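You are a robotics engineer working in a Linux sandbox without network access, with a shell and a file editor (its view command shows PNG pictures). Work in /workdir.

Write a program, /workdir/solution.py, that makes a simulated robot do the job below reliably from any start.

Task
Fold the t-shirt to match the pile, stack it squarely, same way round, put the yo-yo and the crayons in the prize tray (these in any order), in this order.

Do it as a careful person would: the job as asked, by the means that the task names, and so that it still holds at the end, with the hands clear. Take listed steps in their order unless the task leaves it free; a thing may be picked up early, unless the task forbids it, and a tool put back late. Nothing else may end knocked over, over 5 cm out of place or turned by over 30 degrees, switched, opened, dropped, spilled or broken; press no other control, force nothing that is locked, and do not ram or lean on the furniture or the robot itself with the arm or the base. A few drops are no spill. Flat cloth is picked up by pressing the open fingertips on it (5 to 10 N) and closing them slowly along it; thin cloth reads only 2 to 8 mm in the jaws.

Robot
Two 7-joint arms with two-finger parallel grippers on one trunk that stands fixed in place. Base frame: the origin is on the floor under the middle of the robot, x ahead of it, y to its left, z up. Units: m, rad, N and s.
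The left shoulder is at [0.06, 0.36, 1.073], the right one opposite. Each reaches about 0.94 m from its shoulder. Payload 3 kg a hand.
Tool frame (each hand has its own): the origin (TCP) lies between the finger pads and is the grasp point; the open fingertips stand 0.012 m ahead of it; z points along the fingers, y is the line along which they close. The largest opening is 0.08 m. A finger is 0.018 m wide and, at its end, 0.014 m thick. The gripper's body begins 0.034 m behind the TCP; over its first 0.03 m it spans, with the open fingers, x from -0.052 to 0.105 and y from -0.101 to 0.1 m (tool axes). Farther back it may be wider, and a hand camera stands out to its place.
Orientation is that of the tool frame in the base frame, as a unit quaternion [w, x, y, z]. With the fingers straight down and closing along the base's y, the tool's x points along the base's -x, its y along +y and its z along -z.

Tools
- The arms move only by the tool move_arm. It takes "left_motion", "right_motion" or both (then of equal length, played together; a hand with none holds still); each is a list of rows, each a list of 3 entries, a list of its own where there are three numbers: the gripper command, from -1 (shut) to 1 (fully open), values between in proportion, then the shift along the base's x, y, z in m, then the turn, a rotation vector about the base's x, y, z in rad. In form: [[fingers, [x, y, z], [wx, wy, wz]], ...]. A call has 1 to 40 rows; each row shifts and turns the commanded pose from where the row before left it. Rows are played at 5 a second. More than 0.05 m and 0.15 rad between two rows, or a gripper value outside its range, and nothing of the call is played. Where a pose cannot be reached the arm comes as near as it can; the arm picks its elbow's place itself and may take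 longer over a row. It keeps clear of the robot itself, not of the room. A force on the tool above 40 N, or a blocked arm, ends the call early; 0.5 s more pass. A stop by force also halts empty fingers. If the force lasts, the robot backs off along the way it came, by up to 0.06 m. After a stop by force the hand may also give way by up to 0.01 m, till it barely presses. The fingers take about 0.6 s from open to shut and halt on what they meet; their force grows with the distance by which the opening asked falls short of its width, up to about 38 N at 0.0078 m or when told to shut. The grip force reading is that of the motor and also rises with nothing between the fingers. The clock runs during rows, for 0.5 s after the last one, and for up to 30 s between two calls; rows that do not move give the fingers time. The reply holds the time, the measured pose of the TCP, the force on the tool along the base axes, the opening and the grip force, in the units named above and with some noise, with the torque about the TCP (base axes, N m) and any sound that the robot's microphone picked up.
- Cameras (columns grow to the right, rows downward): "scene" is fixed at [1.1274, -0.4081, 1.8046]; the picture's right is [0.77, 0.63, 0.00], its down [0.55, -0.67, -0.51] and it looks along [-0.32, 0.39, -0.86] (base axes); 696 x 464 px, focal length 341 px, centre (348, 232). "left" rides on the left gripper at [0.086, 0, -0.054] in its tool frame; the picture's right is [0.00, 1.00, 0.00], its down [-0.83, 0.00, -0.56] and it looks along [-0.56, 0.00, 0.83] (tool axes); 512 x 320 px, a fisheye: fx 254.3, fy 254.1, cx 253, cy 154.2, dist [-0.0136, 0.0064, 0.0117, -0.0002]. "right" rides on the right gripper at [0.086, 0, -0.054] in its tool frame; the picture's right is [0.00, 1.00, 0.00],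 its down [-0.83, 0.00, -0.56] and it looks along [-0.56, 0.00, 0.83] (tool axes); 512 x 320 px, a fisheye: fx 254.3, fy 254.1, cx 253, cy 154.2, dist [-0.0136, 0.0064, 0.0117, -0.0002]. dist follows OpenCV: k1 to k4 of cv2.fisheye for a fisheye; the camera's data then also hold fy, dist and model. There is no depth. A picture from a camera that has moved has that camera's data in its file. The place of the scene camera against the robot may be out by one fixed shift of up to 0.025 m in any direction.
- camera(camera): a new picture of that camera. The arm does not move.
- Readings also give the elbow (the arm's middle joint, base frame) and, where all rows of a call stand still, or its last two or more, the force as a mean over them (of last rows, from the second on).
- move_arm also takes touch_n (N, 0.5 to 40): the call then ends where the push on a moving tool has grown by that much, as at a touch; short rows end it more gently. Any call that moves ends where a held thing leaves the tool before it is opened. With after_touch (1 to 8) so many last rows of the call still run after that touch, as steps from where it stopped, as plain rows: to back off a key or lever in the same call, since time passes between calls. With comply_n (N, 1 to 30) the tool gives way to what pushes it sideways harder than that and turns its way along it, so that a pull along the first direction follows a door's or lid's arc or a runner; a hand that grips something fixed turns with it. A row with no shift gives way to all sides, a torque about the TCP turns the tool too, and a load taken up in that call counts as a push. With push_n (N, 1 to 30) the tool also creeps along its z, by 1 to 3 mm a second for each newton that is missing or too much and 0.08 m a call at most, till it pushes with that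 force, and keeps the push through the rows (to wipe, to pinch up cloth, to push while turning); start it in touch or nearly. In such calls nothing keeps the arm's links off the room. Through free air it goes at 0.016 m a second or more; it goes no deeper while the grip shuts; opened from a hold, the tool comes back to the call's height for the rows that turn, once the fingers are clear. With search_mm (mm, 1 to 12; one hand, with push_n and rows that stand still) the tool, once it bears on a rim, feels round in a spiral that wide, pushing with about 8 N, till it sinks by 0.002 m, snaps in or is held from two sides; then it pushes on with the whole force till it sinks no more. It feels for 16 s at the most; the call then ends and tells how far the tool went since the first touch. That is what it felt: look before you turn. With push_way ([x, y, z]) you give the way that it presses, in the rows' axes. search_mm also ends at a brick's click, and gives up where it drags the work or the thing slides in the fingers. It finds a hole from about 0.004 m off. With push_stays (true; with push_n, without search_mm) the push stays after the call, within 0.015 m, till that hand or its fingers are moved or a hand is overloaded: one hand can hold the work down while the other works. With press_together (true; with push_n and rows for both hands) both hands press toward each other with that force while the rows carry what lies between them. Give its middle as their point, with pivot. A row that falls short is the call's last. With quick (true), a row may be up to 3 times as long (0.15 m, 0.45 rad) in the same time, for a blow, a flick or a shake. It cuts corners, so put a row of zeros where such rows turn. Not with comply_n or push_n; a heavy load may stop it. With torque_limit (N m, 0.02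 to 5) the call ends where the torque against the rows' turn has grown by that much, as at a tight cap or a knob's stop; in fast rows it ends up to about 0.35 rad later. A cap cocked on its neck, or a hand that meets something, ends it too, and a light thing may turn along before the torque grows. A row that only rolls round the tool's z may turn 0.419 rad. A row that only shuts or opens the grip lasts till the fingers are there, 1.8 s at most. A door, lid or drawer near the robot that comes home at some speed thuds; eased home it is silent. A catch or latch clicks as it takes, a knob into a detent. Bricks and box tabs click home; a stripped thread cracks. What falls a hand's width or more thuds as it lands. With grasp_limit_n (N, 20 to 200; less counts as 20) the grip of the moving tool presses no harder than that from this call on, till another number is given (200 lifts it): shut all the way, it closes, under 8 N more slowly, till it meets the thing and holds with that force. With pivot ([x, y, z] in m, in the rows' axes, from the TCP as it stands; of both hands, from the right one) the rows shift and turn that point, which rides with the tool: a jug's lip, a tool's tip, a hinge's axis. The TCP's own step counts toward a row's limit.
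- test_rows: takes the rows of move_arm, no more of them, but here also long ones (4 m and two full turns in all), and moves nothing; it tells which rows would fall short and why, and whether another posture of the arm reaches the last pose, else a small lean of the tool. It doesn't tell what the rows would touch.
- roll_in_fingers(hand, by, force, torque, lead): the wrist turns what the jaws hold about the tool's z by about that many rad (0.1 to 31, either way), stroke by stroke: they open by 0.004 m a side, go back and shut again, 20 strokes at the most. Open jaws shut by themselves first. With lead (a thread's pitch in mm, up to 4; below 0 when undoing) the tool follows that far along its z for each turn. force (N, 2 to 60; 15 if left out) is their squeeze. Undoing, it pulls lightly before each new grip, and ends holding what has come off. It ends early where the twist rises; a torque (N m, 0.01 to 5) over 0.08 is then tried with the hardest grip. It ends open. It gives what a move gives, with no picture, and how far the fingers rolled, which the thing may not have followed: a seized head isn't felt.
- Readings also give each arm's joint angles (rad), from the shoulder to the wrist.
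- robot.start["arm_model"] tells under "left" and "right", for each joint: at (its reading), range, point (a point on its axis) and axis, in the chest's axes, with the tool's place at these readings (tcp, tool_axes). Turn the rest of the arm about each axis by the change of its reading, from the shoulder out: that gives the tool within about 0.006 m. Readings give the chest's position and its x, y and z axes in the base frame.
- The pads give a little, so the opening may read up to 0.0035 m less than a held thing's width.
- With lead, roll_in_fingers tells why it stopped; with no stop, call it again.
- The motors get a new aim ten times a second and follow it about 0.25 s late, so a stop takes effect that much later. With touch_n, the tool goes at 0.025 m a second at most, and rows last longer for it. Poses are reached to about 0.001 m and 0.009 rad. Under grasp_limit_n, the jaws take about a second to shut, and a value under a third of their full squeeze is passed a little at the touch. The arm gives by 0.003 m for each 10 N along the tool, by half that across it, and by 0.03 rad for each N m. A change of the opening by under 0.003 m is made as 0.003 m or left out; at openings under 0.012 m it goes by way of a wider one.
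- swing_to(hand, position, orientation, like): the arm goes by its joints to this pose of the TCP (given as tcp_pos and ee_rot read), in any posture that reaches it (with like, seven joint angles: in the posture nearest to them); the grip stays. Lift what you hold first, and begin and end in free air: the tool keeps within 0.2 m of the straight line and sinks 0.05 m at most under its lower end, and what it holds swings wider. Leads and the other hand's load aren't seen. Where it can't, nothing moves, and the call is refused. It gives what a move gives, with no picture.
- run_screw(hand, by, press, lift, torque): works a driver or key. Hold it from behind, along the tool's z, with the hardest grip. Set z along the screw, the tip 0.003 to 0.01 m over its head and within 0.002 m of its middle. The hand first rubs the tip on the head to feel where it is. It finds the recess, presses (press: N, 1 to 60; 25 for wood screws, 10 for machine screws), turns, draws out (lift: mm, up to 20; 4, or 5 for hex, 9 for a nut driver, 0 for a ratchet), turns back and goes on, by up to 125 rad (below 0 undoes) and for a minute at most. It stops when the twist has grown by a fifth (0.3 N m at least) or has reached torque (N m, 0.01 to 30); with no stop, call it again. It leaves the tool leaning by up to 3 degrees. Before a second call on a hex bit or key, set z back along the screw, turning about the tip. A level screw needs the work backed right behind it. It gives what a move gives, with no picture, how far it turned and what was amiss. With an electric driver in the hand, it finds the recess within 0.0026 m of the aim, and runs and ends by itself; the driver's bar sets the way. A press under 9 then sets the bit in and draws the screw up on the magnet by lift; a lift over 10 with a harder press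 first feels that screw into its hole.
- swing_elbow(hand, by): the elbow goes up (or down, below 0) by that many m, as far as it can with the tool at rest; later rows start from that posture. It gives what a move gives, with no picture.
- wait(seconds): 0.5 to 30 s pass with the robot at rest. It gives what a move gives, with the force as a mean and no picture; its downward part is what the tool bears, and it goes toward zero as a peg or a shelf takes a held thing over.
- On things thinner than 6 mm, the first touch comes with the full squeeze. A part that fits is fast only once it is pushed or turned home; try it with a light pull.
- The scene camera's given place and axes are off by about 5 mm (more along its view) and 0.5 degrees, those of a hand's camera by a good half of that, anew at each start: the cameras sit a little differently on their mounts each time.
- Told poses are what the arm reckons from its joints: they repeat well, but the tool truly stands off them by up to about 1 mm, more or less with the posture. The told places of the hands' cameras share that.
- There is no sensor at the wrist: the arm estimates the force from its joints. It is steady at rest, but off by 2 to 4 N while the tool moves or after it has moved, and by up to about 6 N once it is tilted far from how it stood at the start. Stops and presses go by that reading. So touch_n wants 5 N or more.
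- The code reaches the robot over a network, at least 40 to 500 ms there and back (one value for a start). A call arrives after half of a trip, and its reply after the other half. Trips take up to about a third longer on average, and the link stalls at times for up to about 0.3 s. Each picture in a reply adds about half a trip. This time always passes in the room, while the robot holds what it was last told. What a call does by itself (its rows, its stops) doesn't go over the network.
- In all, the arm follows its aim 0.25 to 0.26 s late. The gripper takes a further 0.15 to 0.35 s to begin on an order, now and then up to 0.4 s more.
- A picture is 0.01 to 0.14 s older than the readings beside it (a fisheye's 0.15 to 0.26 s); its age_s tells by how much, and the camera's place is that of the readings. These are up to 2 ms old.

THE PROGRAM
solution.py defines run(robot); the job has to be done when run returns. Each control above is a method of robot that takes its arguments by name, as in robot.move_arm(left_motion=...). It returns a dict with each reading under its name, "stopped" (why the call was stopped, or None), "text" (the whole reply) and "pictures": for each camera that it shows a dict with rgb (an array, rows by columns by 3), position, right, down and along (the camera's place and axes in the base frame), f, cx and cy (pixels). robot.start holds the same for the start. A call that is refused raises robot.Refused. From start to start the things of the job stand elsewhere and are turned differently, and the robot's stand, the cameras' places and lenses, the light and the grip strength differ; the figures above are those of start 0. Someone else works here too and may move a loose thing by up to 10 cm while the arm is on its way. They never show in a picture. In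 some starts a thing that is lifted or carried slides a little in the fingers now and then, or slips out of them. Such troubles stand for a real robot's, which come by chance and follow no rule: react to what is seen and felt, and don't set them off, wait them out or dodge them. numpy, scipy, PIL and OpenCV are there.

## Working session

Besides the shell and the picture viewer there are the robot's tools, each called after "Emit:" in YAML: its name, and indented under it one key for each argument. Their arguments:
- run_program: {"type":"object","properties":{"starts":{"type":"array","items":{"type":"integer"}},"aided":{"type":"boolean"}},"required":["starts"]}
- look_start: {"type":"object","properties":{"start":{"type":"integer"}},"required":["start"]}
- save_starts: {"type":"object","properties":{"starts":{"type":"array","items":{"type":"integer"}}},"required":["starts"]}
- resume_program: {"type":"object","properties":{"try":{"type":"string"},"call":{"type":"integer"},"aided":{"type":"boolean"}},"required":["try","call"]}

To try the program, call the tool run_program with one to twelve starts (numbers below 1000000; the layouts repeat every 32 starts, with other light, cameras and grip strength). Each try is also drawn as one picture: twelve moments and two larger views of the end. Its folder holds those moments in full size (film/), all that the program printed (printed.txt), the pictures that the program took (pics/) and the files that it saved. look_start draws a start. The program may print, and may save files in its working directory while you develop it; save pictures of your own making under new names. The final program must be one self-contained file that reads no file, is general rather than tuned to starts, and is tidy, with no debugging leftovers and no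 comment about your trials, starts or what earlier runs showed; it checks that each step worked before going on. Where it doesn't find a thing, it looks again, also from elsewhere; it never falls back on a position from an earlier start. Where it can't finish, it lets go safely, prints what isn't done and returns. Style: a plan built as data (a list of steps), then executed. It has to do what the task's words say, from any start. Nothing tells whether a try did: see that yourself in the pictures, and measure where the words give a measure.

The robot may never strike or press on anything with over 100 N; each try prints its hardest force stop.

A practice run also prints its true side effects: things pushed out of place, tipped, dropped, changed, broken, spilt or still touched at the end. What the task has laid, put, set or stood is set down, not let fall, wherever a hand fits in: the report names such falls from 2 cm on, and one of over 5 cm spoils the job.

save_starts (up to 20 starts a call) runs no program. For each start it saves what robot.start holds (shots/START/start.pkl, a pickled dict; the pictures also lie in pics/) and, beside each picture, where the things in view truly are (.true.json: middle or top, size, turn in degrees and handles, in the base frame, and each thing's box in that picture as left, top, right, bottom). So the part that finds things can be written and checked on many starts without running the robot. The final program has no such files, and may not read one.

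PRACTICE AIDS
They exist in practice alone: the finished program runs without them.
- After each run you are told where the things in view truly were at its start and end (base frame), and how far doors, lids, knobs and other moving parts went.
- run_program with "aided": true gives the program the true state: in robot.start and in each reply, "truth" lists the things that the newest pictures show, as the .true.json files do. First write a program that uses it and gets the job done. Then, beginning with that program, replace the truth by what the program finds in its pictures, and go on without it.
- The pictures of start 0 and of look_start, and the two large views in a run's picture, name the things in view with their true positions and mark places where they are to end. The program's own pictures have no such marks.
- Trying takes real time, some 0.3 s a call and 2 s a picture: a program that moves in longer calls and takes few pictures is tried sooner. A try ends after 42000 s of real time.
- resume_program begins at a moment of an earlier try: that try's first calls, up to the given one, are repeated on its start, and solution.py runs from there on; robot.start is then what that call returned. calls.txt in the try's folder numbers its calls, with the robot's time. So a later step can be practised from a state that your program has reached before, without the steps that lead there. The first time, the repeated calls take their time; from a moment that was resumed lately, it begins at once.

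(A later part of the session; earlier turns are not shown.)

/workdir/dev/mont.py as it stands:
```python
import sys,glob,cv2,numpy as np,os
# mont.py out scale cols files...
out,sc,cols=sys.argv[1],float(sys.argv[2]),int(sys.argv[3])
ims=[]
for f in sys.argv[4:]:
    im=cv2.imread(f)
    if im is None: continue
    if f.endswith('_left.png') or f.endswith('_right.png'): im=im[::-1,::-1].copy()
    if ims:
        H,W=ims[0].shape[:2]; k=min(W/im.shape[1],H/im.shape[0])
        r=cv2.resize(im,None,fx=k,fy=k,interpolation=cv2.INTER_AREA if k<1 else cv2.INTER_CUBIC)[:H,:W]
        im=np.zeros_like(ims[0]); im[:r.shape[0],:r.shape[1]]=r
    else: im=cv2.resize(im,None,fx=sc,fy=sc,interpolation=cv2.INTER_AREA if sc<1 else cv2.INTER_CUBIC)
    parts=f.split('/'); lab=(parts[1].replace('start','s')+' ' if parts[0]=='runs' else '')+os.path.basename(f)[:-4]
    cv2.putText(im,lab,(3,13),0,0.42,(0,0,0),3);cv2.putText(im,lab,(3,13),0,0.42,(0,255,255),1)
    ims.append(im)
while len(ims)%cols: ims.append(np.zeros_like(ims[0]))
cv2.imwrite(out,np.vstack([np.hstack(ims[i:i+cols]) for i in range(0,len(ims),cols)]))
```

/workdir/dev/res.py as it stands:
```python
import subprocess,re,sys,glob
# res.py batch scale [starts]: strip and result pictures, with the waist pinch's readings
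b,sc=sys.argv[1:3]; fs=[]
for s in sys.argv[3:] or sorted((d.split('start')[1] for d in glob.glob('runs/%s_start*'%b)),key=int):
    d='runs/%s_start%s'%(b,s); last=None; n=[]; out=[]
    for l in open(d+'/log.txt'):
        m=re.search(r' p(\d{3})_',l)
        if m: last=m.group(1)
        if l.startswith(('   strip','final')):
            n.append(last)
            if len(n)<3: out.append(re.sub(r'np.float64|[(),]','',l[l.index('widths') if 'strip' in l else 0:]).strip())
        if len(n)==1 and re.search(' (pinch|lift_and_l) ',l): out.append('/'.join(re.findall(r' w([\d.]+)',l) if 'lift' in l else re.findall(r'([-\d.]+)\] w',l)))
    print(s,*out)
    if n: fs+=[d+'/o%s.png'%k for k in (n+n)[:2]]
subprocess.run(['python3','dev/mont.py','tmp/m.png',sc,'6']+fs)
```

```bash
cd /workdir; tail -120 tmp/fake_all.txt | cut -c1-200; python3 dev/res.py 025 1.0
```

```text
0 25s sim528 diag flat side strip turned cl17 cr29 yl17 yr37 toys2 off[0.008 0.004] Trouble: the crayons is not in the tray|Trouble: the crayons is out of reach|Trouble: the crayons is out of reach|Tr
1 25s sim358 cr17 yr17 diag flat side strip turned cr21 yr21 toys2 off[0.008 0.004] All done.
2 27s sim387 cr17 yr17 diag flat side strip one!edge turned cr21 yr21 toys2 off[0.008 0.004] All done.
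3 26s sim373 cr17 yr17 diag flat side strip turned cr29 yr21 toys2 off[0.008 0.005] All done.
4 30s sim366 cl17 yl17 diag flat side strip turned cr21 yr21 toys2 off[0.007 0.004] All done.
5 11s sim44  toys0 off[0.126 0.662] Trouble: not found: pile|Trouble: not found: pile|Not done: find the things on the table; feel the height of the table; measure the pile; move the toys out of the w
6 34s sim431 cl17 yl17 diag flat side strip turned cl17 cr21 yl17 yr21 toys2 off[0.008 0.004] All done.
7 30s sim367 yl17 one diag flat side strip turned cl17 cr21 yl17 yr21 toys2 off[0.007 0.003] All done.
8 29s sim359 cr17 yr17 diag flat side strip turned cr21 yr21 toys2 off[0.008 0.005] All done.
9 49s sim339 yl17 diag flat side strip turned cl17 cr21 yl17 yr21 toys2 off[0.008 0.005] All done.
10 76s sim406 cl17 yl17 diag flat side strip turned cl17 cr21 yl17 yr21 toys2 off[0.007 0.004] All done.
11 62s sim423 yr17 diag flat side strip turned cl17 cr21 yr17 yr29 toys2 off[0.008 0.004] All done.
12 35s sim370 cr17 yr17 diag flat side strip turned cr21 yr21 toys2 off[0.008 0.003] All done.
13 41s sim413 cl17 yl17 diag flat side strip turned cl17 cr21 yl17 yr21 toys2 off[0.008 0.005] All done.
14 41s sim401 cl17 yl17 diag flat side strip turned cl17 cr21 yl17 yr21 toys2 off[0.009 0.004] All done.
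15 28s sim358 yl17 diag flat side strip turned cl17 cr21 yl17 yr21 toys2 off[0.008 0.004] All done.
16 29s sim388 cr17 yr17 diag flat!leaf side!leaf strip one turned cr21 yr21 toys2 off[0.007 0.004] All done.
17 29s sim398 cl17 yl17 diag flat side strip turned cl17 cr21 yl17 yr21 toys2 off[0.008 0.005] All done.
18 23s sim348 yl17 diag flat side strip turned cl17 cr21 yl17 yr21 toys2 off[0.008 0.004] All done.
19 25s sim386 cl17 yr17 diag flat side strip turned cl17 cr21 yr21 toys2 off[0.008 0.003] All done.
20 26s sim380 cl17 yr17 diag flat side strip turned cl17 cr21 yr21 toys2 off[0.009 0.004] All done.
21 29s sim401 cl17 yr17 diag flat side strip turned cl17 cr21 yr21 toys2 off[0.008 0.004] All done.
22 25s sim372 cl17 yr17 diag flat side strip turned cl17 cr21 yr21 toys2 off[0.009 0.004] All done.
23 18s sim310 yl17 one diag flat side strip turned cl21 yl21 toys2 off[0.008 0.004] All done.
24 27s sim382 yl17 diag flat side strip turned cl17 cr21 yl17 yr21 toys2 off[0.008 0.004] All done.
25 28s sim392 cl17 yr17 diag flat side strip one turned cl17 cr21 yr21 toys2 off[0.008 0.005] All done.
26 29s sim362 cr17 yr17 diag flat side strip turned cr21 yr21 toys2 off[0.008 0.004] All done.
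27 30s sim403 cl17 yr17 diag flat side strip turned cl17 cr37 yr21 toys2 off[0.008 0.005] All done.
28 27s sim394 cl17 yr17 diag flat side strip turned cl17 cr21 yr21 toys2 off[0.008 0.004] All done.
29 24s sim344 yl17 diag flat side strip turned cl17 cr21 yl17 yr21 toys2 off[0.008 0.004] All done.
30 27s sim386 yl17 diag flat side strip turned cl17 cr21 yl17 yr21 toys2 off[0.008 0.004] All done.
31 31s sim398 cl17 yr17 cr17 diag flat side strip turned cr21 yr29 toys2 off[0.008 0.003] All done.
32 26s sim345 yl17 diag flat side strip turned cl17 cr21 yl17 yr21 toys2 off[0.009 0.006] All done.
33 25s sim365 cl17 yl17 one diag flat side strip turned cl21 yl17 yr21 toys2 off[0.008 0.004] All done.
34 23s sim450 yr17 diag flat side strip one!edge turned cl17 cr37 yr21 toys2 off[0.008 0.005] All done.
35 26s sim377 cr17 yr17 diag flat side strip turned cr29 yr21 toys2 off[0.008 0.004] All done.
36 23s sim367 yl17 diag flat side strip turned cl21 yl17 yr21 toys2 off[0.009 0.005] All done.
37 27s sim419 cr17 yr17 diag flat side strip one turned cr21 yr17 yr21 toys2 off[0.009 0.005] All done.
38 27s sim401 cl17 yl17 diag flat side strip turned cl17 cr21 yl17 yr21 toys2 off[0.008 0.004] All done.
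39 23s sim356 yl17 diag flat side strip turned cl17 cr21 yl17 yr21 toys2 off[0.008 0.004] All done.
40 23s sim395 cr17 yr17 diag flat side strip one!edge turned cr21 yr21 toys2 off[0.008 0.005] All done.
41 25s sim384 cr17 yr17 diag flat side strip one!edge turned cr29 yr21 toys2 off[0.008 0.004] All done.
42 22s sim360 yl17 one diag flat side strip turned cl17 cr21 yl17 yr21 toys2 off[0.008 0.004] All done.
43 27s sim376 yr17 diag flat side strip turned cl17 cr21 yr29 toys2 off[0.008 0.005] All done.
44 25s sim402 cl17 yr17 diag flat side strip turned cl17 cr21 yr21 toys2 off[0.008 0.005] All done.
45 26s sim416 cl17 yl17 diag flat side strip turned cl17 cr21 yl17 yr21 toys2 off[0.008 0.005] All done.
46 20s sim343 yl17 one diag flat side strip turned cl17 cr21 yl21 toys2 off[0.008 0.004] All done.
47 27s sim385 cl17 yr17 diag flat side strip turned cl17 cr21 yr21 toys2 off[0.007 0.004] All done.
48 27s sim392 cr17 yr17 diag flat!leaf side!leaf strip one!edge turned cr21 yr21 toys2 off[0.008 0.003] All done.
49 24s sim364 cr17 yr17 diag flat side strip turned cr21 yr21 toys2 off[0.008 0.004] All done.
50 23s sim359 yr17 diag flat side strip turned cl17 cr21 yr21 toys2 off[0.008 0.004] All done.
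51 26s sim383 cl17 yr17 diag flat side strip turned cl17 cr21 yr21 toys2 off[0.008 0.004] All done.
52 25s sim416 cl17 yl17 diag flat side strip turned cl17 cr21 yl17 yr21 toys2 off[0.007 0.004] All done.
53 29s sim405 cl17 yl17 diag flat side strip turned cl17 cr21 yl17 yr21 toys2 off[0.008 0.003] All done.
54 29s sim406 cl17 yl17 diag flat side strip turned cl17 cr21 yl17 yr21 toys2 off[0.008 0.003] All done.
55 15s sim129 yl17 one diag toys0 off[0.072 0.427] Trouble: the cloth is out of reach|Trouble: the cloth is out of reach|Trouble: the cloth is out of reach|Trouble: the cloth is out of reach|Not done:
56 27s sim384 yl17 diag flat side strip turned cl17 cr21 yl17 yr21 toys2 off[0.009 0.004] All done.
57 24s sim343 yl17 diag flat side strip turned cl17 cr21 yl17 yr21 toys2 off[0.008 0.003] All done.
58 28s sim380 cr17 yr17 diag flat side strip one turned cr21 yr21 toys2 off[0.008 0.004] All done.
59 25s sim380 cr17 yr17 diag flat side strip one turned cr21 yr21 toys2 off[0.008 0.004] All done.
60 18s sim207 yl17 diag flat side strip toys0 off[0.015 0.393] Trouble: there is no room for the pile where both hands reach|Trouble: there is no room for the pile where both hands reach|Trouble: ther
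61 25s sim347 yl17 diag flat side strip turned cl17 cr21 yl17 yr21 toys2 off[0.009 0.006] All done.
62 27s sim348 yl17 diag flat side strip turned cl17 cr21 yl17 yr21 toys2 off[0.008 0.005] All done.
63 28s sim378 cr17 yr17 diag flat side strip turned cr21 yr21 toys2 off[0.008 0.004] All done.
64 29s sim384 cl17 yr17 diag flat side strip turned cl17 cr21 yr21 toys2 off[0.007 0.004] All done.
65 26s sim358 cr17 yr17 diag flat side strip turned cr21 yr21 toys2 off[0.008 0.004] All done.
66 22s sim445 yr17 diag flat side strip one!edge turned cl17 cr37 yr21 toys2 off[0.007 0.004] All done.
67 26s sim374 cr17 yr17 diag flat side strip turned cr29 yr21 toys2 off[0.008 0.004] All done.
68 27s sim373 cl17 yl17 diag flat side strip turned cr21 yr21 toys2 off[0.008 0.005] All done.
69 5s sim92  toys0 off[0.029 0.691] Trouble: the print on the pile does not show|Trouble: the print on the pile does not show|Trouble: the print on the pile does not show|Not done: measure the pile; m
70 30s sim389 cl17 yl17 diag flat side strip turned cl17 cr21 yr21 toys2 off[0.008 0.004] All done.
71 26s sim366 yl17 one diag flat side strip turned cl17 cr21 yl17 yr21 toys2 off[0.008 0.002] All done.
72 21s sim224 cr17 yr17 diag flat side strip toys0 off[-0.101  0.558] Trouble: there is no room for the pile where both hands reach|Trouble: there is no room for the pile where both hands reach|Troubl
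73 30s sim364 cr17 yr17 diag flat side strip turned cr29 yr21 toys2 off[0.008 0.004] All done.
74 27s sim344 yl17 diag flat side strip turned cl17 cr21 yl17 yr21 toys2 off[0.008 0.005] All done.
75 35s sim405 cl17 yr17 diag!yo-yo flat side strip turned cl17 cr21 yr21 toys2 off[0.008 0.005] All done.
76 32s sim402 cl17 yl17 diag flat side strip turned cl17 cr21 yl17 yr21 toys2 off[0.009 0.005] All done.
77 25s sim377 yl17 diag flat side strip turned cl17 cr21 yl17 yr21 toys2 off[0.008 0.004] All done.
78 28s sim408 cl17 yl17 diag flat side strip turned cl17 cr21 yl17 yr21 toys2 off[0.008 0.004] All done.
79 29s sim392 cl17 yr17 diag flat side strip turned cl17 cr21 yr21 toys2 off[0.008 0.004] All done.
80 23s sim345 yl17 diag flat side strip turned cl17 cr21 yl17 yr21 toys2 off[0.008 0.004] All done.
81 29s sim404 cl17 yl17 diag flat side strip turned cl17 cr21 yl17 yr21 toys2 off[0.008 0.003] All done.
82 24s sim356 yl17 diag flat side strip turned cl17 cr21 yl17 yr21 toys2 off[0.008 0.003] All done.
83 25s sim397 cl17 yr17 diag flat side strip turned cl17 cr21 yr21 toys2 off[0.008 0.004] All done.
84 26s sim416 cl17 yl17 diag flat side strip turned cl17 cr21 yl17 yr21 toys2 off[0.007 0.005] All done.
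85 29s sim409 cl17 yl17 diag flat side strip turned cl17 cr21 yl17 yr21 toys2 off[0.009 0.004] All done.
86 30s sim405 cl17 yr17 diag flat side strip turned cl17 cr21 yr21 toys2 off[0.007 0.004] All done.
87 25s sim406 cl17 yr17 diag flat side strip turned cl17 cr21 yr21 toys2 off[0.009 0.005] All done.
88 28s sim409 cl17 yr17 diag flat side strip turned cl17 cr21 yr21 toys2 off[0.008 0.004] All done.
89 25s sim342 yl17 diag flat side strip turned cl17 cr21 yl17 yr21 toys2 off[0.008 0.005] All done.
90 27s sim359 cr17 yr17 diag flat side strip turned cr21 yr21 toys2 off[0.007 0.004] All done.
91 32s sim402 cl17 yr17 cr17 diag flat side strip turned cr17 cr21 yr21 toys2 off[0.009 0.005] Trouble: the pile is out of reach|Trouble: the pile is out of reach|Trouble: the pile is out of reach|Not
92 28s sim394 cl17 yr17 diag flat side strip turned cl17 cr21 yr21 toys2 off[0.007 0.004] All done.
93 26s sim347 yl17 diag flat side strip turned cl17 cr21 yl17 yr21 toys2 off[0.008 0.004] All done.
94 28s sim352 yl17 diag flat side strip turned cl17 cr21 yl17 yr21 toys2 off[0.008 0.004] All done.
95 32s sim439 cl17 yr17 cr17 diag flat side strip turned cr17 cr21 yr21 toys1 off[0.009 0.004] All done.
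96 27s sim530 diag flat side strip turned cl17 cr29 yl17 yr37 toys2 off[0.008 0.003] Trouble: the crayons is not in the tray|Trouble: the crayons is out of reach|Trouble: the crayons is out of reach|T
97 9s sim109 one diag!yo-yo toys0 off[0.085 0.373] Trouble: the cloth is out of reach|Trouble: the cloth is out of reach|Trouble: the cloth is out of reach|Trouble: the cloth is out of reach|Not done:
98 24s sim443 yr17 diag flat side strip one!edge turned cl17 cr37 yr21 toys2 off[0.008 0.004] All done.
99 27s sim377 cr17 yr17 diag flat side strip turned cr29 yr21 toys2 off[0.007 0.004] All done.
100 25s sim368 cl17 yl17 diag flat side strip turned cr21 yr21 toys2 off[0.008 0.005] All done.
101 19s sim104 cl17 yl17 toys0 off[-0.024  0.658] Trouble: the cloth is out of reach|Trouble: the cloth is out of reach|Trouble: the cloth is out of reach|Trouble: the cloth is out of reach|Not done: 
102 30s sim405 cl17 yl17 diag flat side strip turned cl17 cr21 yl17 yr21 toys2 off[0.008 0.004] All done.
103 24s sim366 yl17 one diag flat side strip turned cl17 cr21 yl17 yr21 toys2 off[0.008 0.003] All done.
104 29s sim419 cl17 diag flat side strip turned cl17 cr37 yl17 yr21 toys2 off[0.009 0.004] All done.
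105 30s sim367 cl17 yl17 diag flat side strip turned cl17 cr21 yl17 yr21 toys2 off[0.008 0.004] All done.
106 30s sim375 cl17 yl17 diag flat side strip turned cl17 cr21 yl17 yr21 toys2 off[0.008 0.004] All done.
107 35s sim419 cl17 yr17 cr17 diag flat side strip turned cr17 cr21 yr21 toys2 off[0.008 0.003] All done.
108 29s sim393 cl17 yr17 diag flat side strip turned cl17 cr21 yr21 toys2 off[0.007 0.005] All done.
109 33s sim404 yl17 diag flat side strip turned cl17 cr21 yl17 yr21 toys2 off[0.008 0.005] All done.
133 26s sim386 cr17 yr17 diag flat side strip turned cr21 yr21 toys2 off[0.007 0.004] All done.
165 10s sim52  toys0 off[0.05  0.703] Trouble: not found: pile|Trouble: not found: pile|Not done: find the things on the table; feel the height of the table; measure the pile; move the toys out of the
0
2 widths [0.174 0.169 0.176 0.186 0.2] print [0.26  0.003] 0.08 0.099 8.3 8.0 5.2/10.3 4.8/8.8 4.5 4.9 3.7 3.3 5.7 5.0 3.8/7.7 3.8/7.7
4 widths [0.176 0.181 0.183 0.189 0.203] print [ 0.258 -0.009] 0.087 0.1 8.1/12.8 8.6/10.7 6.7/5.5 6.9/5.5 final [0.231 0.206] [-0.125 -0.095] [0.113 0.096] size [0.238 0.191] out/edge/mid/turn [ 0.003  0.009  0.006 -0.018] widths [0.185 0.19  0.187]
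6 widths [0.191 0.186 0.185 0.189 0.195] print [ 0.263 -0.001] 0.091 0.097 3.9 3.7 6.6/8.9 8.9/9.1 5.4/5.8 5.6/5.8 final [0.233 0.208] [-0.125 -0.107] [0.125 0.102] size [0.248 0.209] out/edge/mid/turn [ 0.005  0.009  0.005 -0.021] widths [0.186 0.201 0.207]
16 widths [0.172 0.174 0.18 0.187 0.201] print [ 0.259 -0.008] 0.082 0.099 6.4/8.0 6.5/6.1 6.6/5.6 6.9/5.6 final [0.229 0.205] [-0.123 -0.095] [0.115 0.115] size [0.237 0.21 ] out/edge/mid/turn [0.005 0.012 0.006 0.027] widths [0.185 0.202 0.209]
21 widths [0.193 0.183 0.179 0.178 0.175] print [ 0.261 -0.001] 0.084 0.096 9.3 8.1 5.1 10.0 4.2 4.2 4.8/8.1 3.3/8.2 3.6/2.5 3.6/2.5 6.8 6.8 3.6 3.6 7.6 6.0 3.6/3.4 3.6/3.4 5.0 5.4 5.3 5.3 4.8 5.6 3.6/5.3 3.6/5.3 3.6 3.6 5.3 5.3 7.0 5.8 3.4/5.3 3.4/5.3 4.2 4.7 4.8 4.8 4.9 4.9 3.4/4.8 3.4/4.8 2.5/3.4 4.2/3.4 2.5/4.4 2.5/4.4 2.8 5.8 4.2 4.2 8.4 7.7 3.6/4.2 3.6/4.2 1.1 0.9 4.2 4.2 5.4 5.3 3.2/4.2 3.2/4.2 2.9 3.6 4.2 4.2 5.1 6.1 3.8/4.2 3.8/4.2 4.1 3.8 4.0 4.0 4.7 6.3 3.2/4.2 3.2/4.2 3.1/4.0 3.7/4.5 3.8/5.3 3.8/5.0 6.5/1.4 5.4/3.5 2.7/4.2 2.7/4.2 2.9/6.9 1.4/5.9 3.6/4.2 3.6/4.2 6.6/5.6 8.2/5.7 2.7/3.2 2.7/3.4 3.3/5.2 2.3/4.6 3.4/3.4 3.4/3.4 6.1/4.7 8.0/6.0 3.6/2.5 3.6/2.5 2.0/4.9 3.2/6.3 3.4/3.6 3.4/3.4
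31 widths [0.187 0.187 0.189 0.192 0.198] print [ 0.26  -0.001] 0.092 0.099 8.8/6.6 8.6/7.8 5.8/5.6 5.8/5.8 final [0.23  0.208] [-0.12  -0.102] [0.121 0.105] size [0.24  0.207] out/edge/mid/turn [0.002 0.006 0.005 0.023] widths [0.192 0.204 0.205]
33 widths [0.184 0.182 0.184 0.192 0.2] print [ 0.258 -0.012] 0.086 0.1 8.9/5.2 7.6/5.5 5.8/5.8 5.9/5.8 final [0.232 0.208] [-0.13  -0.109] [0.113 0.106] size [0.242 0.216] out/edge/mid/turn [0.006 0.014 0.011 0.015] widths [0.193 0.207 0.213]
40 widths [0.191 0.192 0.194 0.194 0.206] print [ 0.261 -0.003] 0.093 0.102
46 widths [0.212 0.205 0.207 0.211 0.212] print [ 0.264 -0.007] 0.101 0.108 6.8/7.4 6.7/7.3 5.3/5.3 5.3/5.3 final [0.236 0.214] [-0.131 -0.114] [0.113 0.103] size [0.244 0.216] out/edge/mid/turn [ 0.005  0.014  0.009 -0.003] widths [0.205 0.207 0.214]
59 widths [0.186 0.188 0.19 0.195 0.202] print [0.263 0.006] 0.091 0.1 5.7/8.7 6.5/7.1 5.1/6.1 5.1/6.1 final [0.232 0.208] [-0.125 -0.122] [0.119 0.107] size [0.25  0.227] out/edge/mid/turn [ 0.009  0.018  0.003 -0.064] widths [0.196 0.213 0.226]
107 widths [0.183 0.186 0.188 0.19 0.202] print [ 0.261 -0.006] 0.088 0.101 10.2/8.1 9.6/7.1 6.0/5.8 6.2/6.0 final [0.23  0.205] [-0.119 -0.119] [0.126 0.098] size [0.248 0.217] out/edge/mid/turn [ 0.009  0.017  0.002 -0.042] widths [0.19  0.204 0.215]
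```

View /workdir/tmp/m.png

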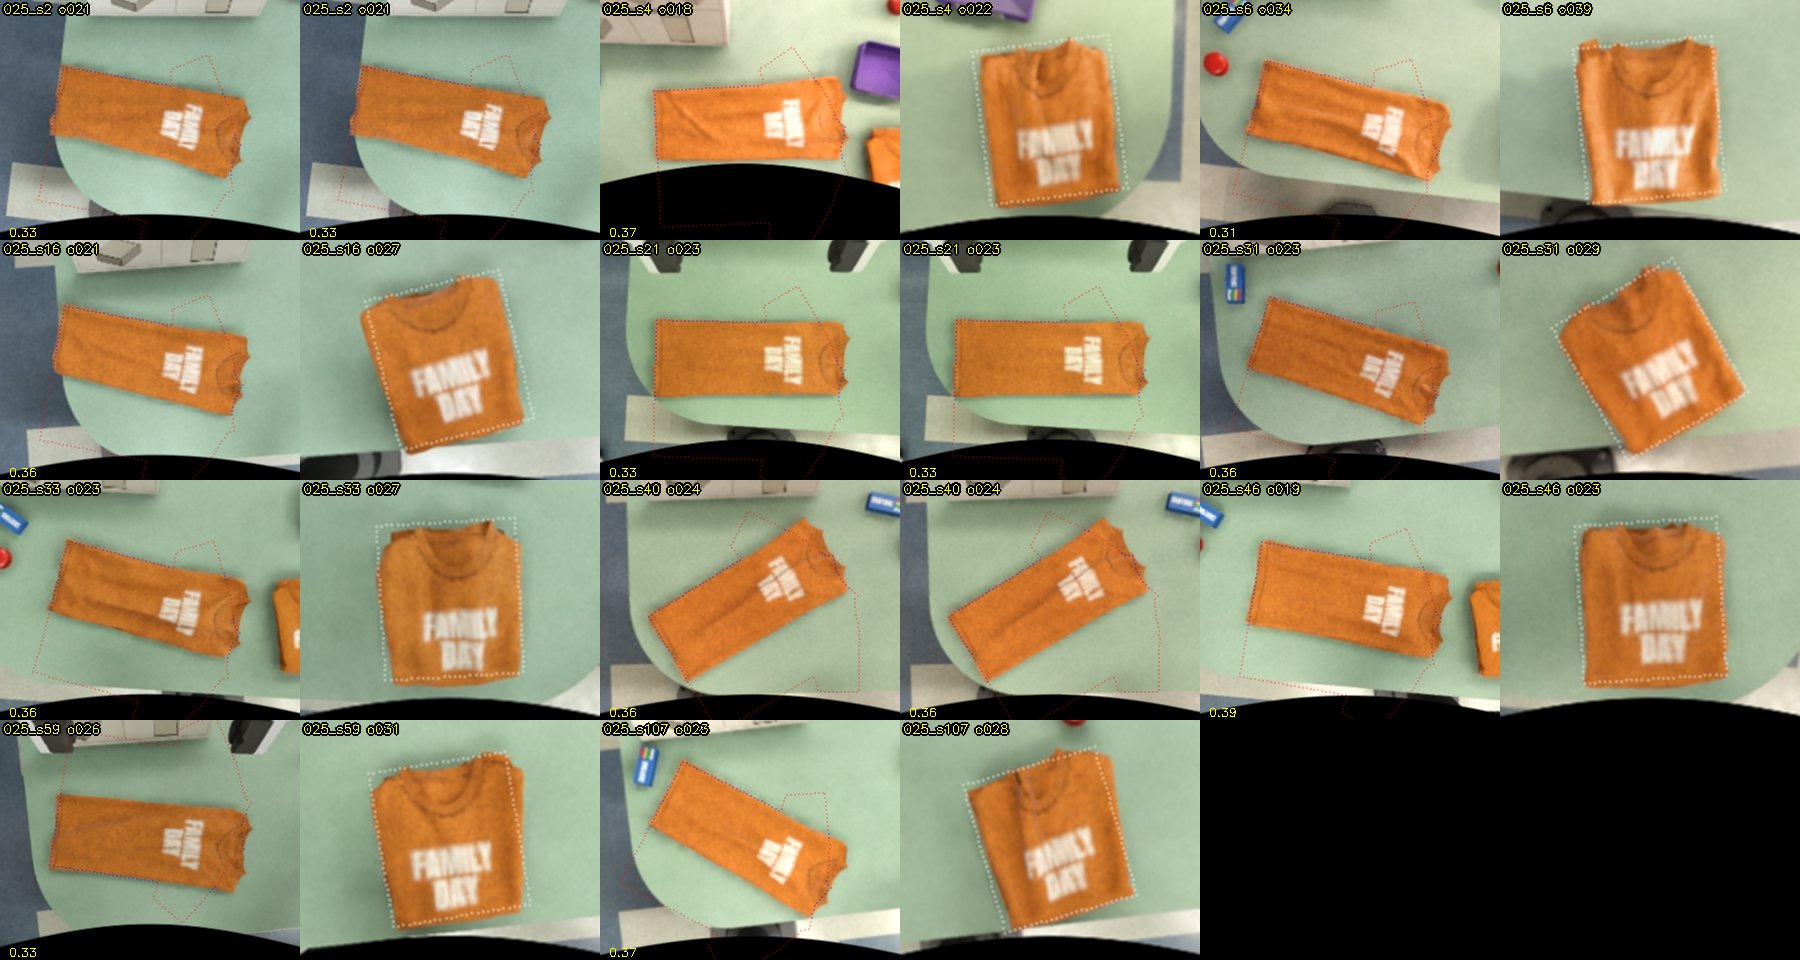

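```bash
cd /workdir; grep -n "STEP\|trouble" runs/025_start2/log.txt | head -40; sed -n '/STEP fold the shirt in half/,$p' runs/025_start2/log.txt | cut -c1-420 | head -60
```

```text
1:STEP find the things on the table
10:STEP feel the height of the table
15:STEP measure the pile
23:STEP move the toys out of the way
53:STEP lay the shirt flat
102:STEP fold its sides under
131:STEP slide the pile to where both hands reach it
158:STEP fold the shirt in half onto the pile
180:trouble a move ended early (out of reach)
181:STEP lay the shirt flat
185:trouble a move ended early (out of reach)
186:STEP lay the shirt flat
190:trouble a move ended early (out of reach)
191:STEP lay the shirt flat
195:trouble a move ended early (out of reach)
196:STEP lay the shirt flat
200:trouble a move ended early (out of reach)
201:STEP fold its sides under
202:STEP slide the pile to where both hands reach it
203:STEP fold the shirt in half onto the pile
204:STEP see that it lies neatly
205:STEP slide the pile back
206:trouble the pile is out of reach
210:trouble a move ended early (out of reach)
211:STEP slide the pile back
212:trouble the pile is out of reach
216:trouble a move ended early (out of reach)
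217:STEP slide the pile back
218:trouble the pile is out of reach
219:STEP put the crayons in the tray
220:STEP put the yo-yo in the tray
221:STEP see that both toys lie in the tray
222:STEP take the hands away
226:trouble a move ended early (out of reach)
227:STEP take the hands away
231:trouble a move ended early (out of reach)
232:STEP take the hands away
236:trouble a move ended early (out of reach)
STEP fold the shirt in half onto the pile
120 travel     t=363.3 r=3584 l [ 0.42   0.581  1.25  -0.004 -0.204  0.002] F[-2.0, -1.5, 0.7] w22.8 q[-0.6 -0.3  0.1  1.9 -0.1  1.7 -0.5] r [ 0.59  -0.065  1.101  0.002 -0.372 -0.   ] F[-1.0, -1.7, -1.2] w79.9 q[0.2 0.4 0.3 1.4 0.1 1.7 0.5]  
121 p024_right {'centre': [0.512, -0.064, 0.742], 'top_z': 0.769, 'own_corners': [[0.583, 0.151, 0.705], [0.566, 0.142, 0.696], [0.496, -0.172, 0.734], [0.467, -0.177, 0.739]], 'lies_open': 0.45, 'neck': [0.476, -0.276, 0.735]}
   path cost [(np.float64(1.43), 0.43, 0.44)]
122 test [array([-3.367, -0.39 ,  0.089]), array([-0.225,  0.39 , -0.089])] left hand would fall short: row 17 (row 17: the arm would meet the robot's body; short by 0.006 m and 0.0 rad; no clear posture reaches the last pose from here; it does w
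123 test [array([-2.997, -0.396, -0.058]), array([-0.225,  0.39 , -0.089])] every row is in reach
124 travel     t=372.6 r=3594 l [ 0.574 -0.066  0.798 -2.997 -0.399 -0.063] F[-0.5, -2.6, 1.0] w59.8 q[ 0.2  1.   0.6  1.4 -0.2  1.1 -2.3] r [ 0.477 -0.044  0.798 -0.225  0.393 -0.091] F[0.2, 1.7, 0.3] w60.0 q[ 0.6  0.4  0.   2.3 -1.2  0.3  2. ]  
125 pinch      t=374.7 r=3612 l [ 0.573 -0.066  0.75  -2.995 -0.393 -0.057] F[-1.4, -1.6, 5.2] w59.8 q[ 0.2  1.1  0.5  1.4 -0.2  1.1 -2.3] r [ 0.477 -0.043  0.753 -0.227  0.394 -0.083] F[-1.4, -0.3, 10.3] w59.8 q[ 0.9  0.6 -0.3  2.3 -1.2  0.2  2.1]  
126 pinch      t=378.4 r=3684 l [ 0.573 -0.066  0.75  -2.997 -0.39  -0.057] F[-1.3, -2.0, 4.8] w3.8 q[ 0.2  1.1  0.5  1.4 -0.2  1.1 -2.3] r [ 0.477 -0.042  0.753 -0.227  0.39  -0.079] F[0.6, 0.6, 8.8] w9.1 q[ 0.9  0.6 -0.3  2.3 -1.2  0.1  2.1]  
127 pinch      t=380.5 r=3728 l [ 0.573 -0.065  0.75  -2.997 -0.393 -0.057] F[-1.2, -1.3, 4.5] w67.9 q[ 0.2  1.1  0.5  1.4 -0.2  1.1 -2.3]  
128 travel     t=382.8 r=3785 l [ 0.576 -0.065  0.796 -2.997 -0.396 -0.055] F[-2.0, -1.7, 0.5] w68.4 q[ 0.2  1.   0.6  1.4 -0.2  1.2 -2.3]  
129 pinch      t=385.0 r=3840 l [ 0.576 -0.067  0.75  -2.997 -0.397 -0.063] F[-2.1, -1.1, 4.9] w68.4 q[ 0.2  1.1  0.5  1.3 -0.2  1.1 -2.3]  
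130 pinch      t=390.6 r=3976 l [ 0.576 -0.067  0.75  -2.997 -0.391 -0.061] F[-3.0, -1.3, 3.7] w4.3 q[ 0.2  1.1  0.5  1.4 -0.2  1.1 -2.3]  
131 pinch      t=392.6 r=4021 l [ 0.576 -0.067  0.75  -2.997 -0.389 -0.061] F[-2.2, -2.2, 3.3] w68.2 q[ 0.2  1.1  0.5  1.4 -0.2  1.1 -2.3]  
132 travel     t=395.1 r=4074 l [ 0.578 -0.066  0.796 -2.997 -0.402 -0.057] F[-1.1, -1.5, 0.3] w68.4 q[ 0.2  1.   0.6  1.4 -0.2  1.2 -2.3]  
133 pinch      t=397.2 r=4116 l [ 0.58  -0.067  0.75  -2.997 -0.393 -0.059] F[-3.1, 0.0, 5.7] w68.4 q[ 0.2  1.1  0.5  1.3 -0.3  1.1 -2.3]  
134 pinch      t=401.7 r=4210 l [ 0.58  -0.067  0.75  -2.999 -0.391 -0.058] F[-1.4, -0.2, 5.0] w4.1 q[ 0.2  1.1  0.5  1.3 -0.3  1.1 -2.3]  
135 lift_and_l t=409.3 r=4379 l [ 0.484 -0.343  1.02  -0.962  0.289 -0.573] F[-0.3, -0.7, 0.1] w3.8 q[1.  0.7 0.1 1.5 0.  0.4 0. ] r [ 0.511 -0.454  1.019  1.81  -0.149  0.627] F[0.5, 2.7, -0.3] w7.7 q[ 1.4 -1.4 -1.4  2.2 -0.7  1.5 -1.4]  
137 lift_and_l t=414.3 r=4496 l [ 0.244 -0.401  0.802 -0.959  0.232 -0.334] F[-1.1, -2.2, 0.4] w3.8 q[ 1.4  1.  -0.1  1.4 -0.2  0.4  0.6] r [ 0.271 -0.512  0.804  1.808 -0.14   0.426] F[1.2, 0.7, 4.4] w7.7 q[ 0.6 -1.3 -1.8  2.8 -1.2  1.3 -1.7]  
138 let_go     t=415.8 r=4543 l [ 0.244 -0.401  0.803 -0.959  0.232 -0.332] F[-1.6, -1.5, 0.0] w27.8 q[ 1.4  1.  -0.1  1.4 -0.2  0.4  0.6] r [ 0.271 -0.512  0.804  1.808 -0.14   0.426] F[0.6, -1.0, 2.7] w27.6 q[ 0.6 -1.3 -1.8  2.8 -1.3  1.3 -1.7]  
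139 let_go     t=417.0 r=4571 l [ 0.242 -0.402  0.802 -0.959  0.232 -0.332] F[-2.3, -1.0, 0.7] w27.8 q[ 1.4  1.  -0.1  1.4 -0.2  0.4  0.6] r [ 0.252 -0.516  0.809  1.806 -0.179  0.465] F[2.8, 1.2, 1.4] w27.8 q[ 0.5 -1.3 -1.8  2.8 -1.2  1.4 -1.8]  ['left hand out of reach, approached as far as the arm can: row 1 (row 1: the arm would meet the other arm; short by 0.018 m and 0.0 rad)']
140 let_go     t=418.4 r=4600 l [ 0.23  -0.404  0.834 -0.959  0.231 -0.333] F[-2.0, -1.4, 0.4] w27.8 q[ 1.5  0.9 -0.1  1.5 -0.2  0.4  0.6] r [ 0.251 -0.517  0.853  1.814 -0.196  0.464] F[0.9, 1.6, 0.5] w27.8 q[ 0.5 -1.3 -1.6  2.8 -1.1  1.5 -1.8]  ['left hand out of reach, approached as far as the arm can: row 2 (row 2: the arm would meet the other arm; short by 0.02 m and 0.0 rad)']
trouble a move ended early (out of reach)
STEP lay the shirt flat
141 travel     t=421.2 r=4604 l [ 0.231 -0.404  0.836 -0.959  0.231 -0.333] F[-2.8, -1.2, -0.1] w27.8 q[ 1.4  0.9 -0.1  1.5 -0.2  0.4  0.6] r [ 0.251 -0.517  0.864  1.807 -0.198  0.47 ] F[-0.2, 0.0, 0.0] w79.9 q[ 0.4 -0.6 -1.4  2.9 -0.4  1.  -2.3]  ['left hand out of reach, approached as far as the arm can: row 1 (row 1: the arm would meet the other arm; short by 0.019 m and 0.0 rad)']
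142 travel     t=422.4 r=4606 l [ 0.232 -0.402  0.841 -0.959  0.231 -0.333] F[-1.9, 0.4, 0.3] w27.8 q[ 1.4  0.9 -0.1  1.5 -0.2  0.4  0.6] r [ 0.253 -0.513  0.872  1.796 -0.198  0.455] F[-1.4, 0.3, 0.4] w79.9 q[ 0.3 -0.6 -1.3  2.9 -0.4  1.  -2.2]  ['left hand out of reach, approached as far as the arm can: row 1 (row 1: the arm would meet the other arm; short by 0.019 m and 0.0 rad)']
143 travel     t=423.5 r=4607 l [ 0.232 -0.399  0.844 -0.952  0.228 -0.331] F[-1.8, -0.1, -0.3] w27.8 q[ 1.4  0.9 -0.1  1.5 -0.2  0.4  0.6] r [ 0.262 -0.501  0.884  1.747 -0.199  0.446] F[-0.1, -1.4, 0.4] w79.9 q[ 0.3 -0.6 -1.2  2.9 -0.4  1.  -2.1]  ['left hand out of reach, approached as far as the arm can: row 1 (row 1: the arm would meet the other arm; short by 0.036 m and 0.035 rad)']
trouble a move ended early (out of reach)
STEP lay the shirt flat
144 travel     t=424.6 r=4609 l [ 0.232 -0.399  0.844 -0.952  0.228 -0.331] F[-1.7, 0.0, -0.5] w27.8 q[ 1.4  0.9 -0.1  1.5 -0.2  0.4  0.6] r [ 0.263 -0.501  0.884  1.746 -0.207  0.451] F[-0.7, -0.6, 0.8] w79.9 q[ 0.3 -0.6 -1.2  2.9 -0.4  1.  -2.1]  ['left hand out of reach, approached as far as the arm can: row 1 (row 1: the arm would meet the other arm; short by 0.015 m and 0.0 rad)']
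145 travel     t=425.8 r=4610 l [ 0.232 -0.399  0.844 -0.952  0.228 -0.331] F[-1.7, 0.1, -0.7] w27.8 q[ 1.4  0.9 -0.1  1.5 -0.2  0.4  0.6] r [ 0.268 -0.493  0.892  1.71  -0.22   0.449] F[-0.6, -0.4, 1.6] w79.9 q[ 0.3 -0.6 -1.2  2.9 -0.4  1.1 -2.1]  ['left hand out of reach, approached as far as the arm can: row 1 (row 1: the arm would meet the other arm; short by 0.042 m and 0.017 rad)']
146 travel     t=426.9 r=4612 l [ 0.232 -0.399  0.845 -0.952  0.228 -0.331] F[-2.0, -0.8, -0.4] w27.8 q[ 1.4  0.9 -0.1  1.5 -0.2  0.4  0.6] r [ 0.274 -0.484  0.899  1.68  -0.22   0.442] F[-0.7, 0.1, 0.3] w79.9 q[ 0.3 -0.6 -1.1  2.9 -0.4  1.1 -2. ]  ['left hand out of reach, approached as far as the arm can: row 1 (row 1: the arm would meet the other arm; short by 0.039 m and 0.035 rad)']
trouble a move ended early (out of reach)
STEP lay the shirt flat
147 travel     t=428.1 r=4614 l [ 0.232 -0.398  0.845 -0.952  0.228 -0.331] F[-1.9, -0.7, -0.4] w27.8 q[ 1.4  0.9 -0.1  1.5 -0.2  0.4  0.6] r [ 0.274 -0.484  0.899  1.68  -0.222  0.443] F[-0.4, 0.5, 0.9] w79.9 q[ 0.3 -0.6 -1.1  2.9 -0.4  1.1 -2. ]  ['left hand out of reach, approached as far as the arm can: row 1 (row 1: the arm would meet the other arm; short by 0.014 m and 0.0 rad)']
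148 travel     t=429.3 r=4615 l [ 0.232 -0.399  0.845 -0.952  0.227 -0.328] F[-1.7, -0.7, 0.1] w27.8 q[ 1.4  0.9 -0.1  1.5 -0.2  0.4  0.6] r [ 0.281 -0.477  0.906  1.65  -0.235  0.44 ] F[-0.8, 0.3, 1.5] w79.9 q[ 0.3 -0.6 -1.1  2.9 -0.3  1.1 -2. ]  ['left hand out of reach, approached as far as the arm can: row 1 (row 1: the arm would meet the other arm; short by 0.041 m and 0.017 rad)']
149 travel     t=430.4 r=4616 l [ 0.232 -0.397  0.846 -0.952  0.228 -0.331] F[-2.4, -0.6, 0.1] w27.8 q[ 1.4  0.8 -0.1  1.5 -0.2  0.4  0.6] r [ 0.286 -0.468  0.914  1.612 -0.226  0.427] F[-0.4, -1.1, 1.2] w79.9 q[ 0.3 -0.6 -1.   2.9 -0.3  1.1 -1.9]  ['left hand out of reach, approached as far as the arm can: row 1 (row 1: the arm would meet the other arm; short by 0.038 m and 0.035 rad)']
trouble a move ended early (out of reach)
STEP lay the shirt flat
150 travel     t=431.6 r=4617 l [ 0.232 -0.397  0.845 -0.952  0.228 -0.331] F[-2.3, -0.5, 0.5] w27.8 q[ 1.4  0.8 -0.1  1.5 -0.2  0.4  0.6] r [ 0.286 -0.468  0.914  1.613 -0.236  0.431] F[-0.2, -0.9, 1.1] w79.9 q[ 0.3 -0.6 -1.   2.9 -0.3  1.1 -1.9]  ['left hand out of reach, approached as far as the arm can: row 1 (row 1: the arm would meet the other arm; short by 0.014 m and 0.0 rad)']
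151 travel     t=432.8 r=4619 l [ 0.232 -0.397  0.845 -0.952  0.228 -0.331] F[-2.5, -0.6, 0.6] w27.8 q[ 1.4  0.8 -0.1  1.5 -0.2  0.4  0.6] r [ 0.286 -0.468  0.914  1.612 -0.236  0.431] F[-0.3, -0.9, 1.1] w79.9 q[ 0.3 -0.6 -1.   2.9 -0.3  1.1 -1.9]  ['left hand out of reach, approached as far as the arm can: row 1 (row 1: the arm would meet the other arm; short by 0.041 m and 0.017 rad)', 'right hand out of reach, app
152 travel     t=433.9 r=4620 l [ 0.232 -0.397  0.845 -0.952  0.228 -0.331] F[-2.5, -0.6, 0.5] w27.8 q[ 1.4  0.8 -0.1  1.5 -0.2  0.4  0.6] r [ 0.286 -0.468  0.914  1.612 -0.236  0.431] F[-0.2, -0.9, 1.1] w79.9 q[ 0.3 -0.6 -1.   2.9 -0.3  1.1 -1.9]  ['left hand out of reach, approached as far as the arm can: row 1 (row 1: the arm would meet the other arm; short by 0.039 m and 0.035 rad)', 'right hand out of reach, app
trouble a move ended early (out of reach)
STEP fold its sides under
STEP slide the pile to where both hands reach it
STEP fold the shirt in half onto the pile
STEP see that it lies neatly
STEP slide the pile back
trouble the pile is out of reach
153 travel     t=435.1 r=4622 l [ 0.232 -0.397  0.845 -0.952  0.228 -0.331] F[-2.3, -0.6, 0.5] w27.8 q[ 1.4  0.8 -0.1  1.5 -0.2  0.4  0.6] r [ 0.286 -0.468  0.914  1.612 -0.236  0.431] F[-0.3, -0.9, 1.1] w79.9 q[ 0.3 -0.6 -1.   2.9 -0.3  1.1 -1.9]  ['left hand out of reach, approached as far as the arm can: row 1 (row 1: the arm would meet the other arm; short by 0.014 m and 0.0 rad)']
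154 travel     t=436.3 r=4623 l [ 0.232 -0.397  0.845 -0.952  0.228 -0.331] F[-2.0, -0.7, 0.5] w27.8 q[ 1.4  0.8 -0.1  1.5 -0.2  0.4  0.6] r [ 0.288 -0.467  0.916  1.582 -0.239  0.415] F[1.0, 0.8, 0.4] w79.9 q[ 0.3 -0.6 -1.   2.9 -0.3  1.1 -1.9]  ['left hand out of reach, approached as far as the arm can: row 1 (row 1: the arm would meet the other arm; short by 0.041 m and 0.017 rad)']
155 travel     t=437.4 r=4624 l [ 0.232 -0.397  0.845 -0.952  0.228 -0.331] F[-2.1, -0.6, 0.8] w27.8 q[ 1.4  0.8 -0.1  1.5 -0.2  0.4  0.6] r [ 0.291 -0.467  0.919  1.556 -0.241  0.417] F[-1.3, 0.3, 1.1] w79.9 q[ 0.3 -0.6 -1.   2.9 -0.3  1.1 -1.8]  ['left hand out of reach, approached as far as the arm can: row 1 (row 1: the arm would meet the other arm; short by 0.039 m and 0.035 rad)']
trouble a move ended early (out of reach)
STEP slide the pile back
trouble the pile is out of reach
156 travel     t=438.6 r=4625 l [ 0.232 -0.397  0.845 -0.952  0.228 -0.331] F[-1.8, -0.5, 0.6] w27.8 q[ 1.4  0.8 -0.1  1.5 -0.2  0.4  0.6] r [ 0.291 -0.467  0.919  1.556 -0.241  0.417] F[-1.4, -0.1, 1.4] w79.9 q[ 0.3 -0.6 -1.   2.9 -0.3  1.1 -1.8]  ['left hand out of reach, approached as far as the arm can: row 1 (row 1: the arm would meet the other arm; short by 0.014 m and 0.0 rad)']
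157 travel     t=439.7 r=4626 l [ 0.232 -0.397  0.845 -0.952  0.228 -0.331] F[-1.8, -0.5, 0.7] w27.8 q[ 1.4  0.8 -0.1  1.5 -0.2  0.4  0.6] r [ 0.291 -0.467  0.919  1.556 -0.241  0.417] F[-1.3, -0.1, 1.4] w79.9 q[ 0.3 -0.6 -1.   2.9 -0.3  1.1 -1.8]  ['left hand out of reach, approached as far as the arm can: row 1 (row 1: the arm would meet the other arm; short by 0.041 m and 0.017 rad)', 'right hand out of reach, app
158 travel     t=440.9 r=4628 l [ 0.232 -0.397  0.845 -0.952  0.228 -0.331] F[-1.9, -0.6, 0.8] w27.8 q[ 1.4  0.8 -0.1  1.5 -0.2  0.4  0.6] r [ 0.291 -0.467  0.919  1.556 -0.241  0.417] F[-1.3, -0.1, 1.4] w79.9 q[ 0.3 -0.6 -1.   2.9 -0.3  1.1 -1.8]  ['left hand out of reach, approached as far as the arm can: row 1 (row 1: the arm would meet the other arm; short by 0.039 m and 0.035 rad)', 'right hand out of reach, app
trouble a move ended early (out of reach)
STEP slide the pile back
```

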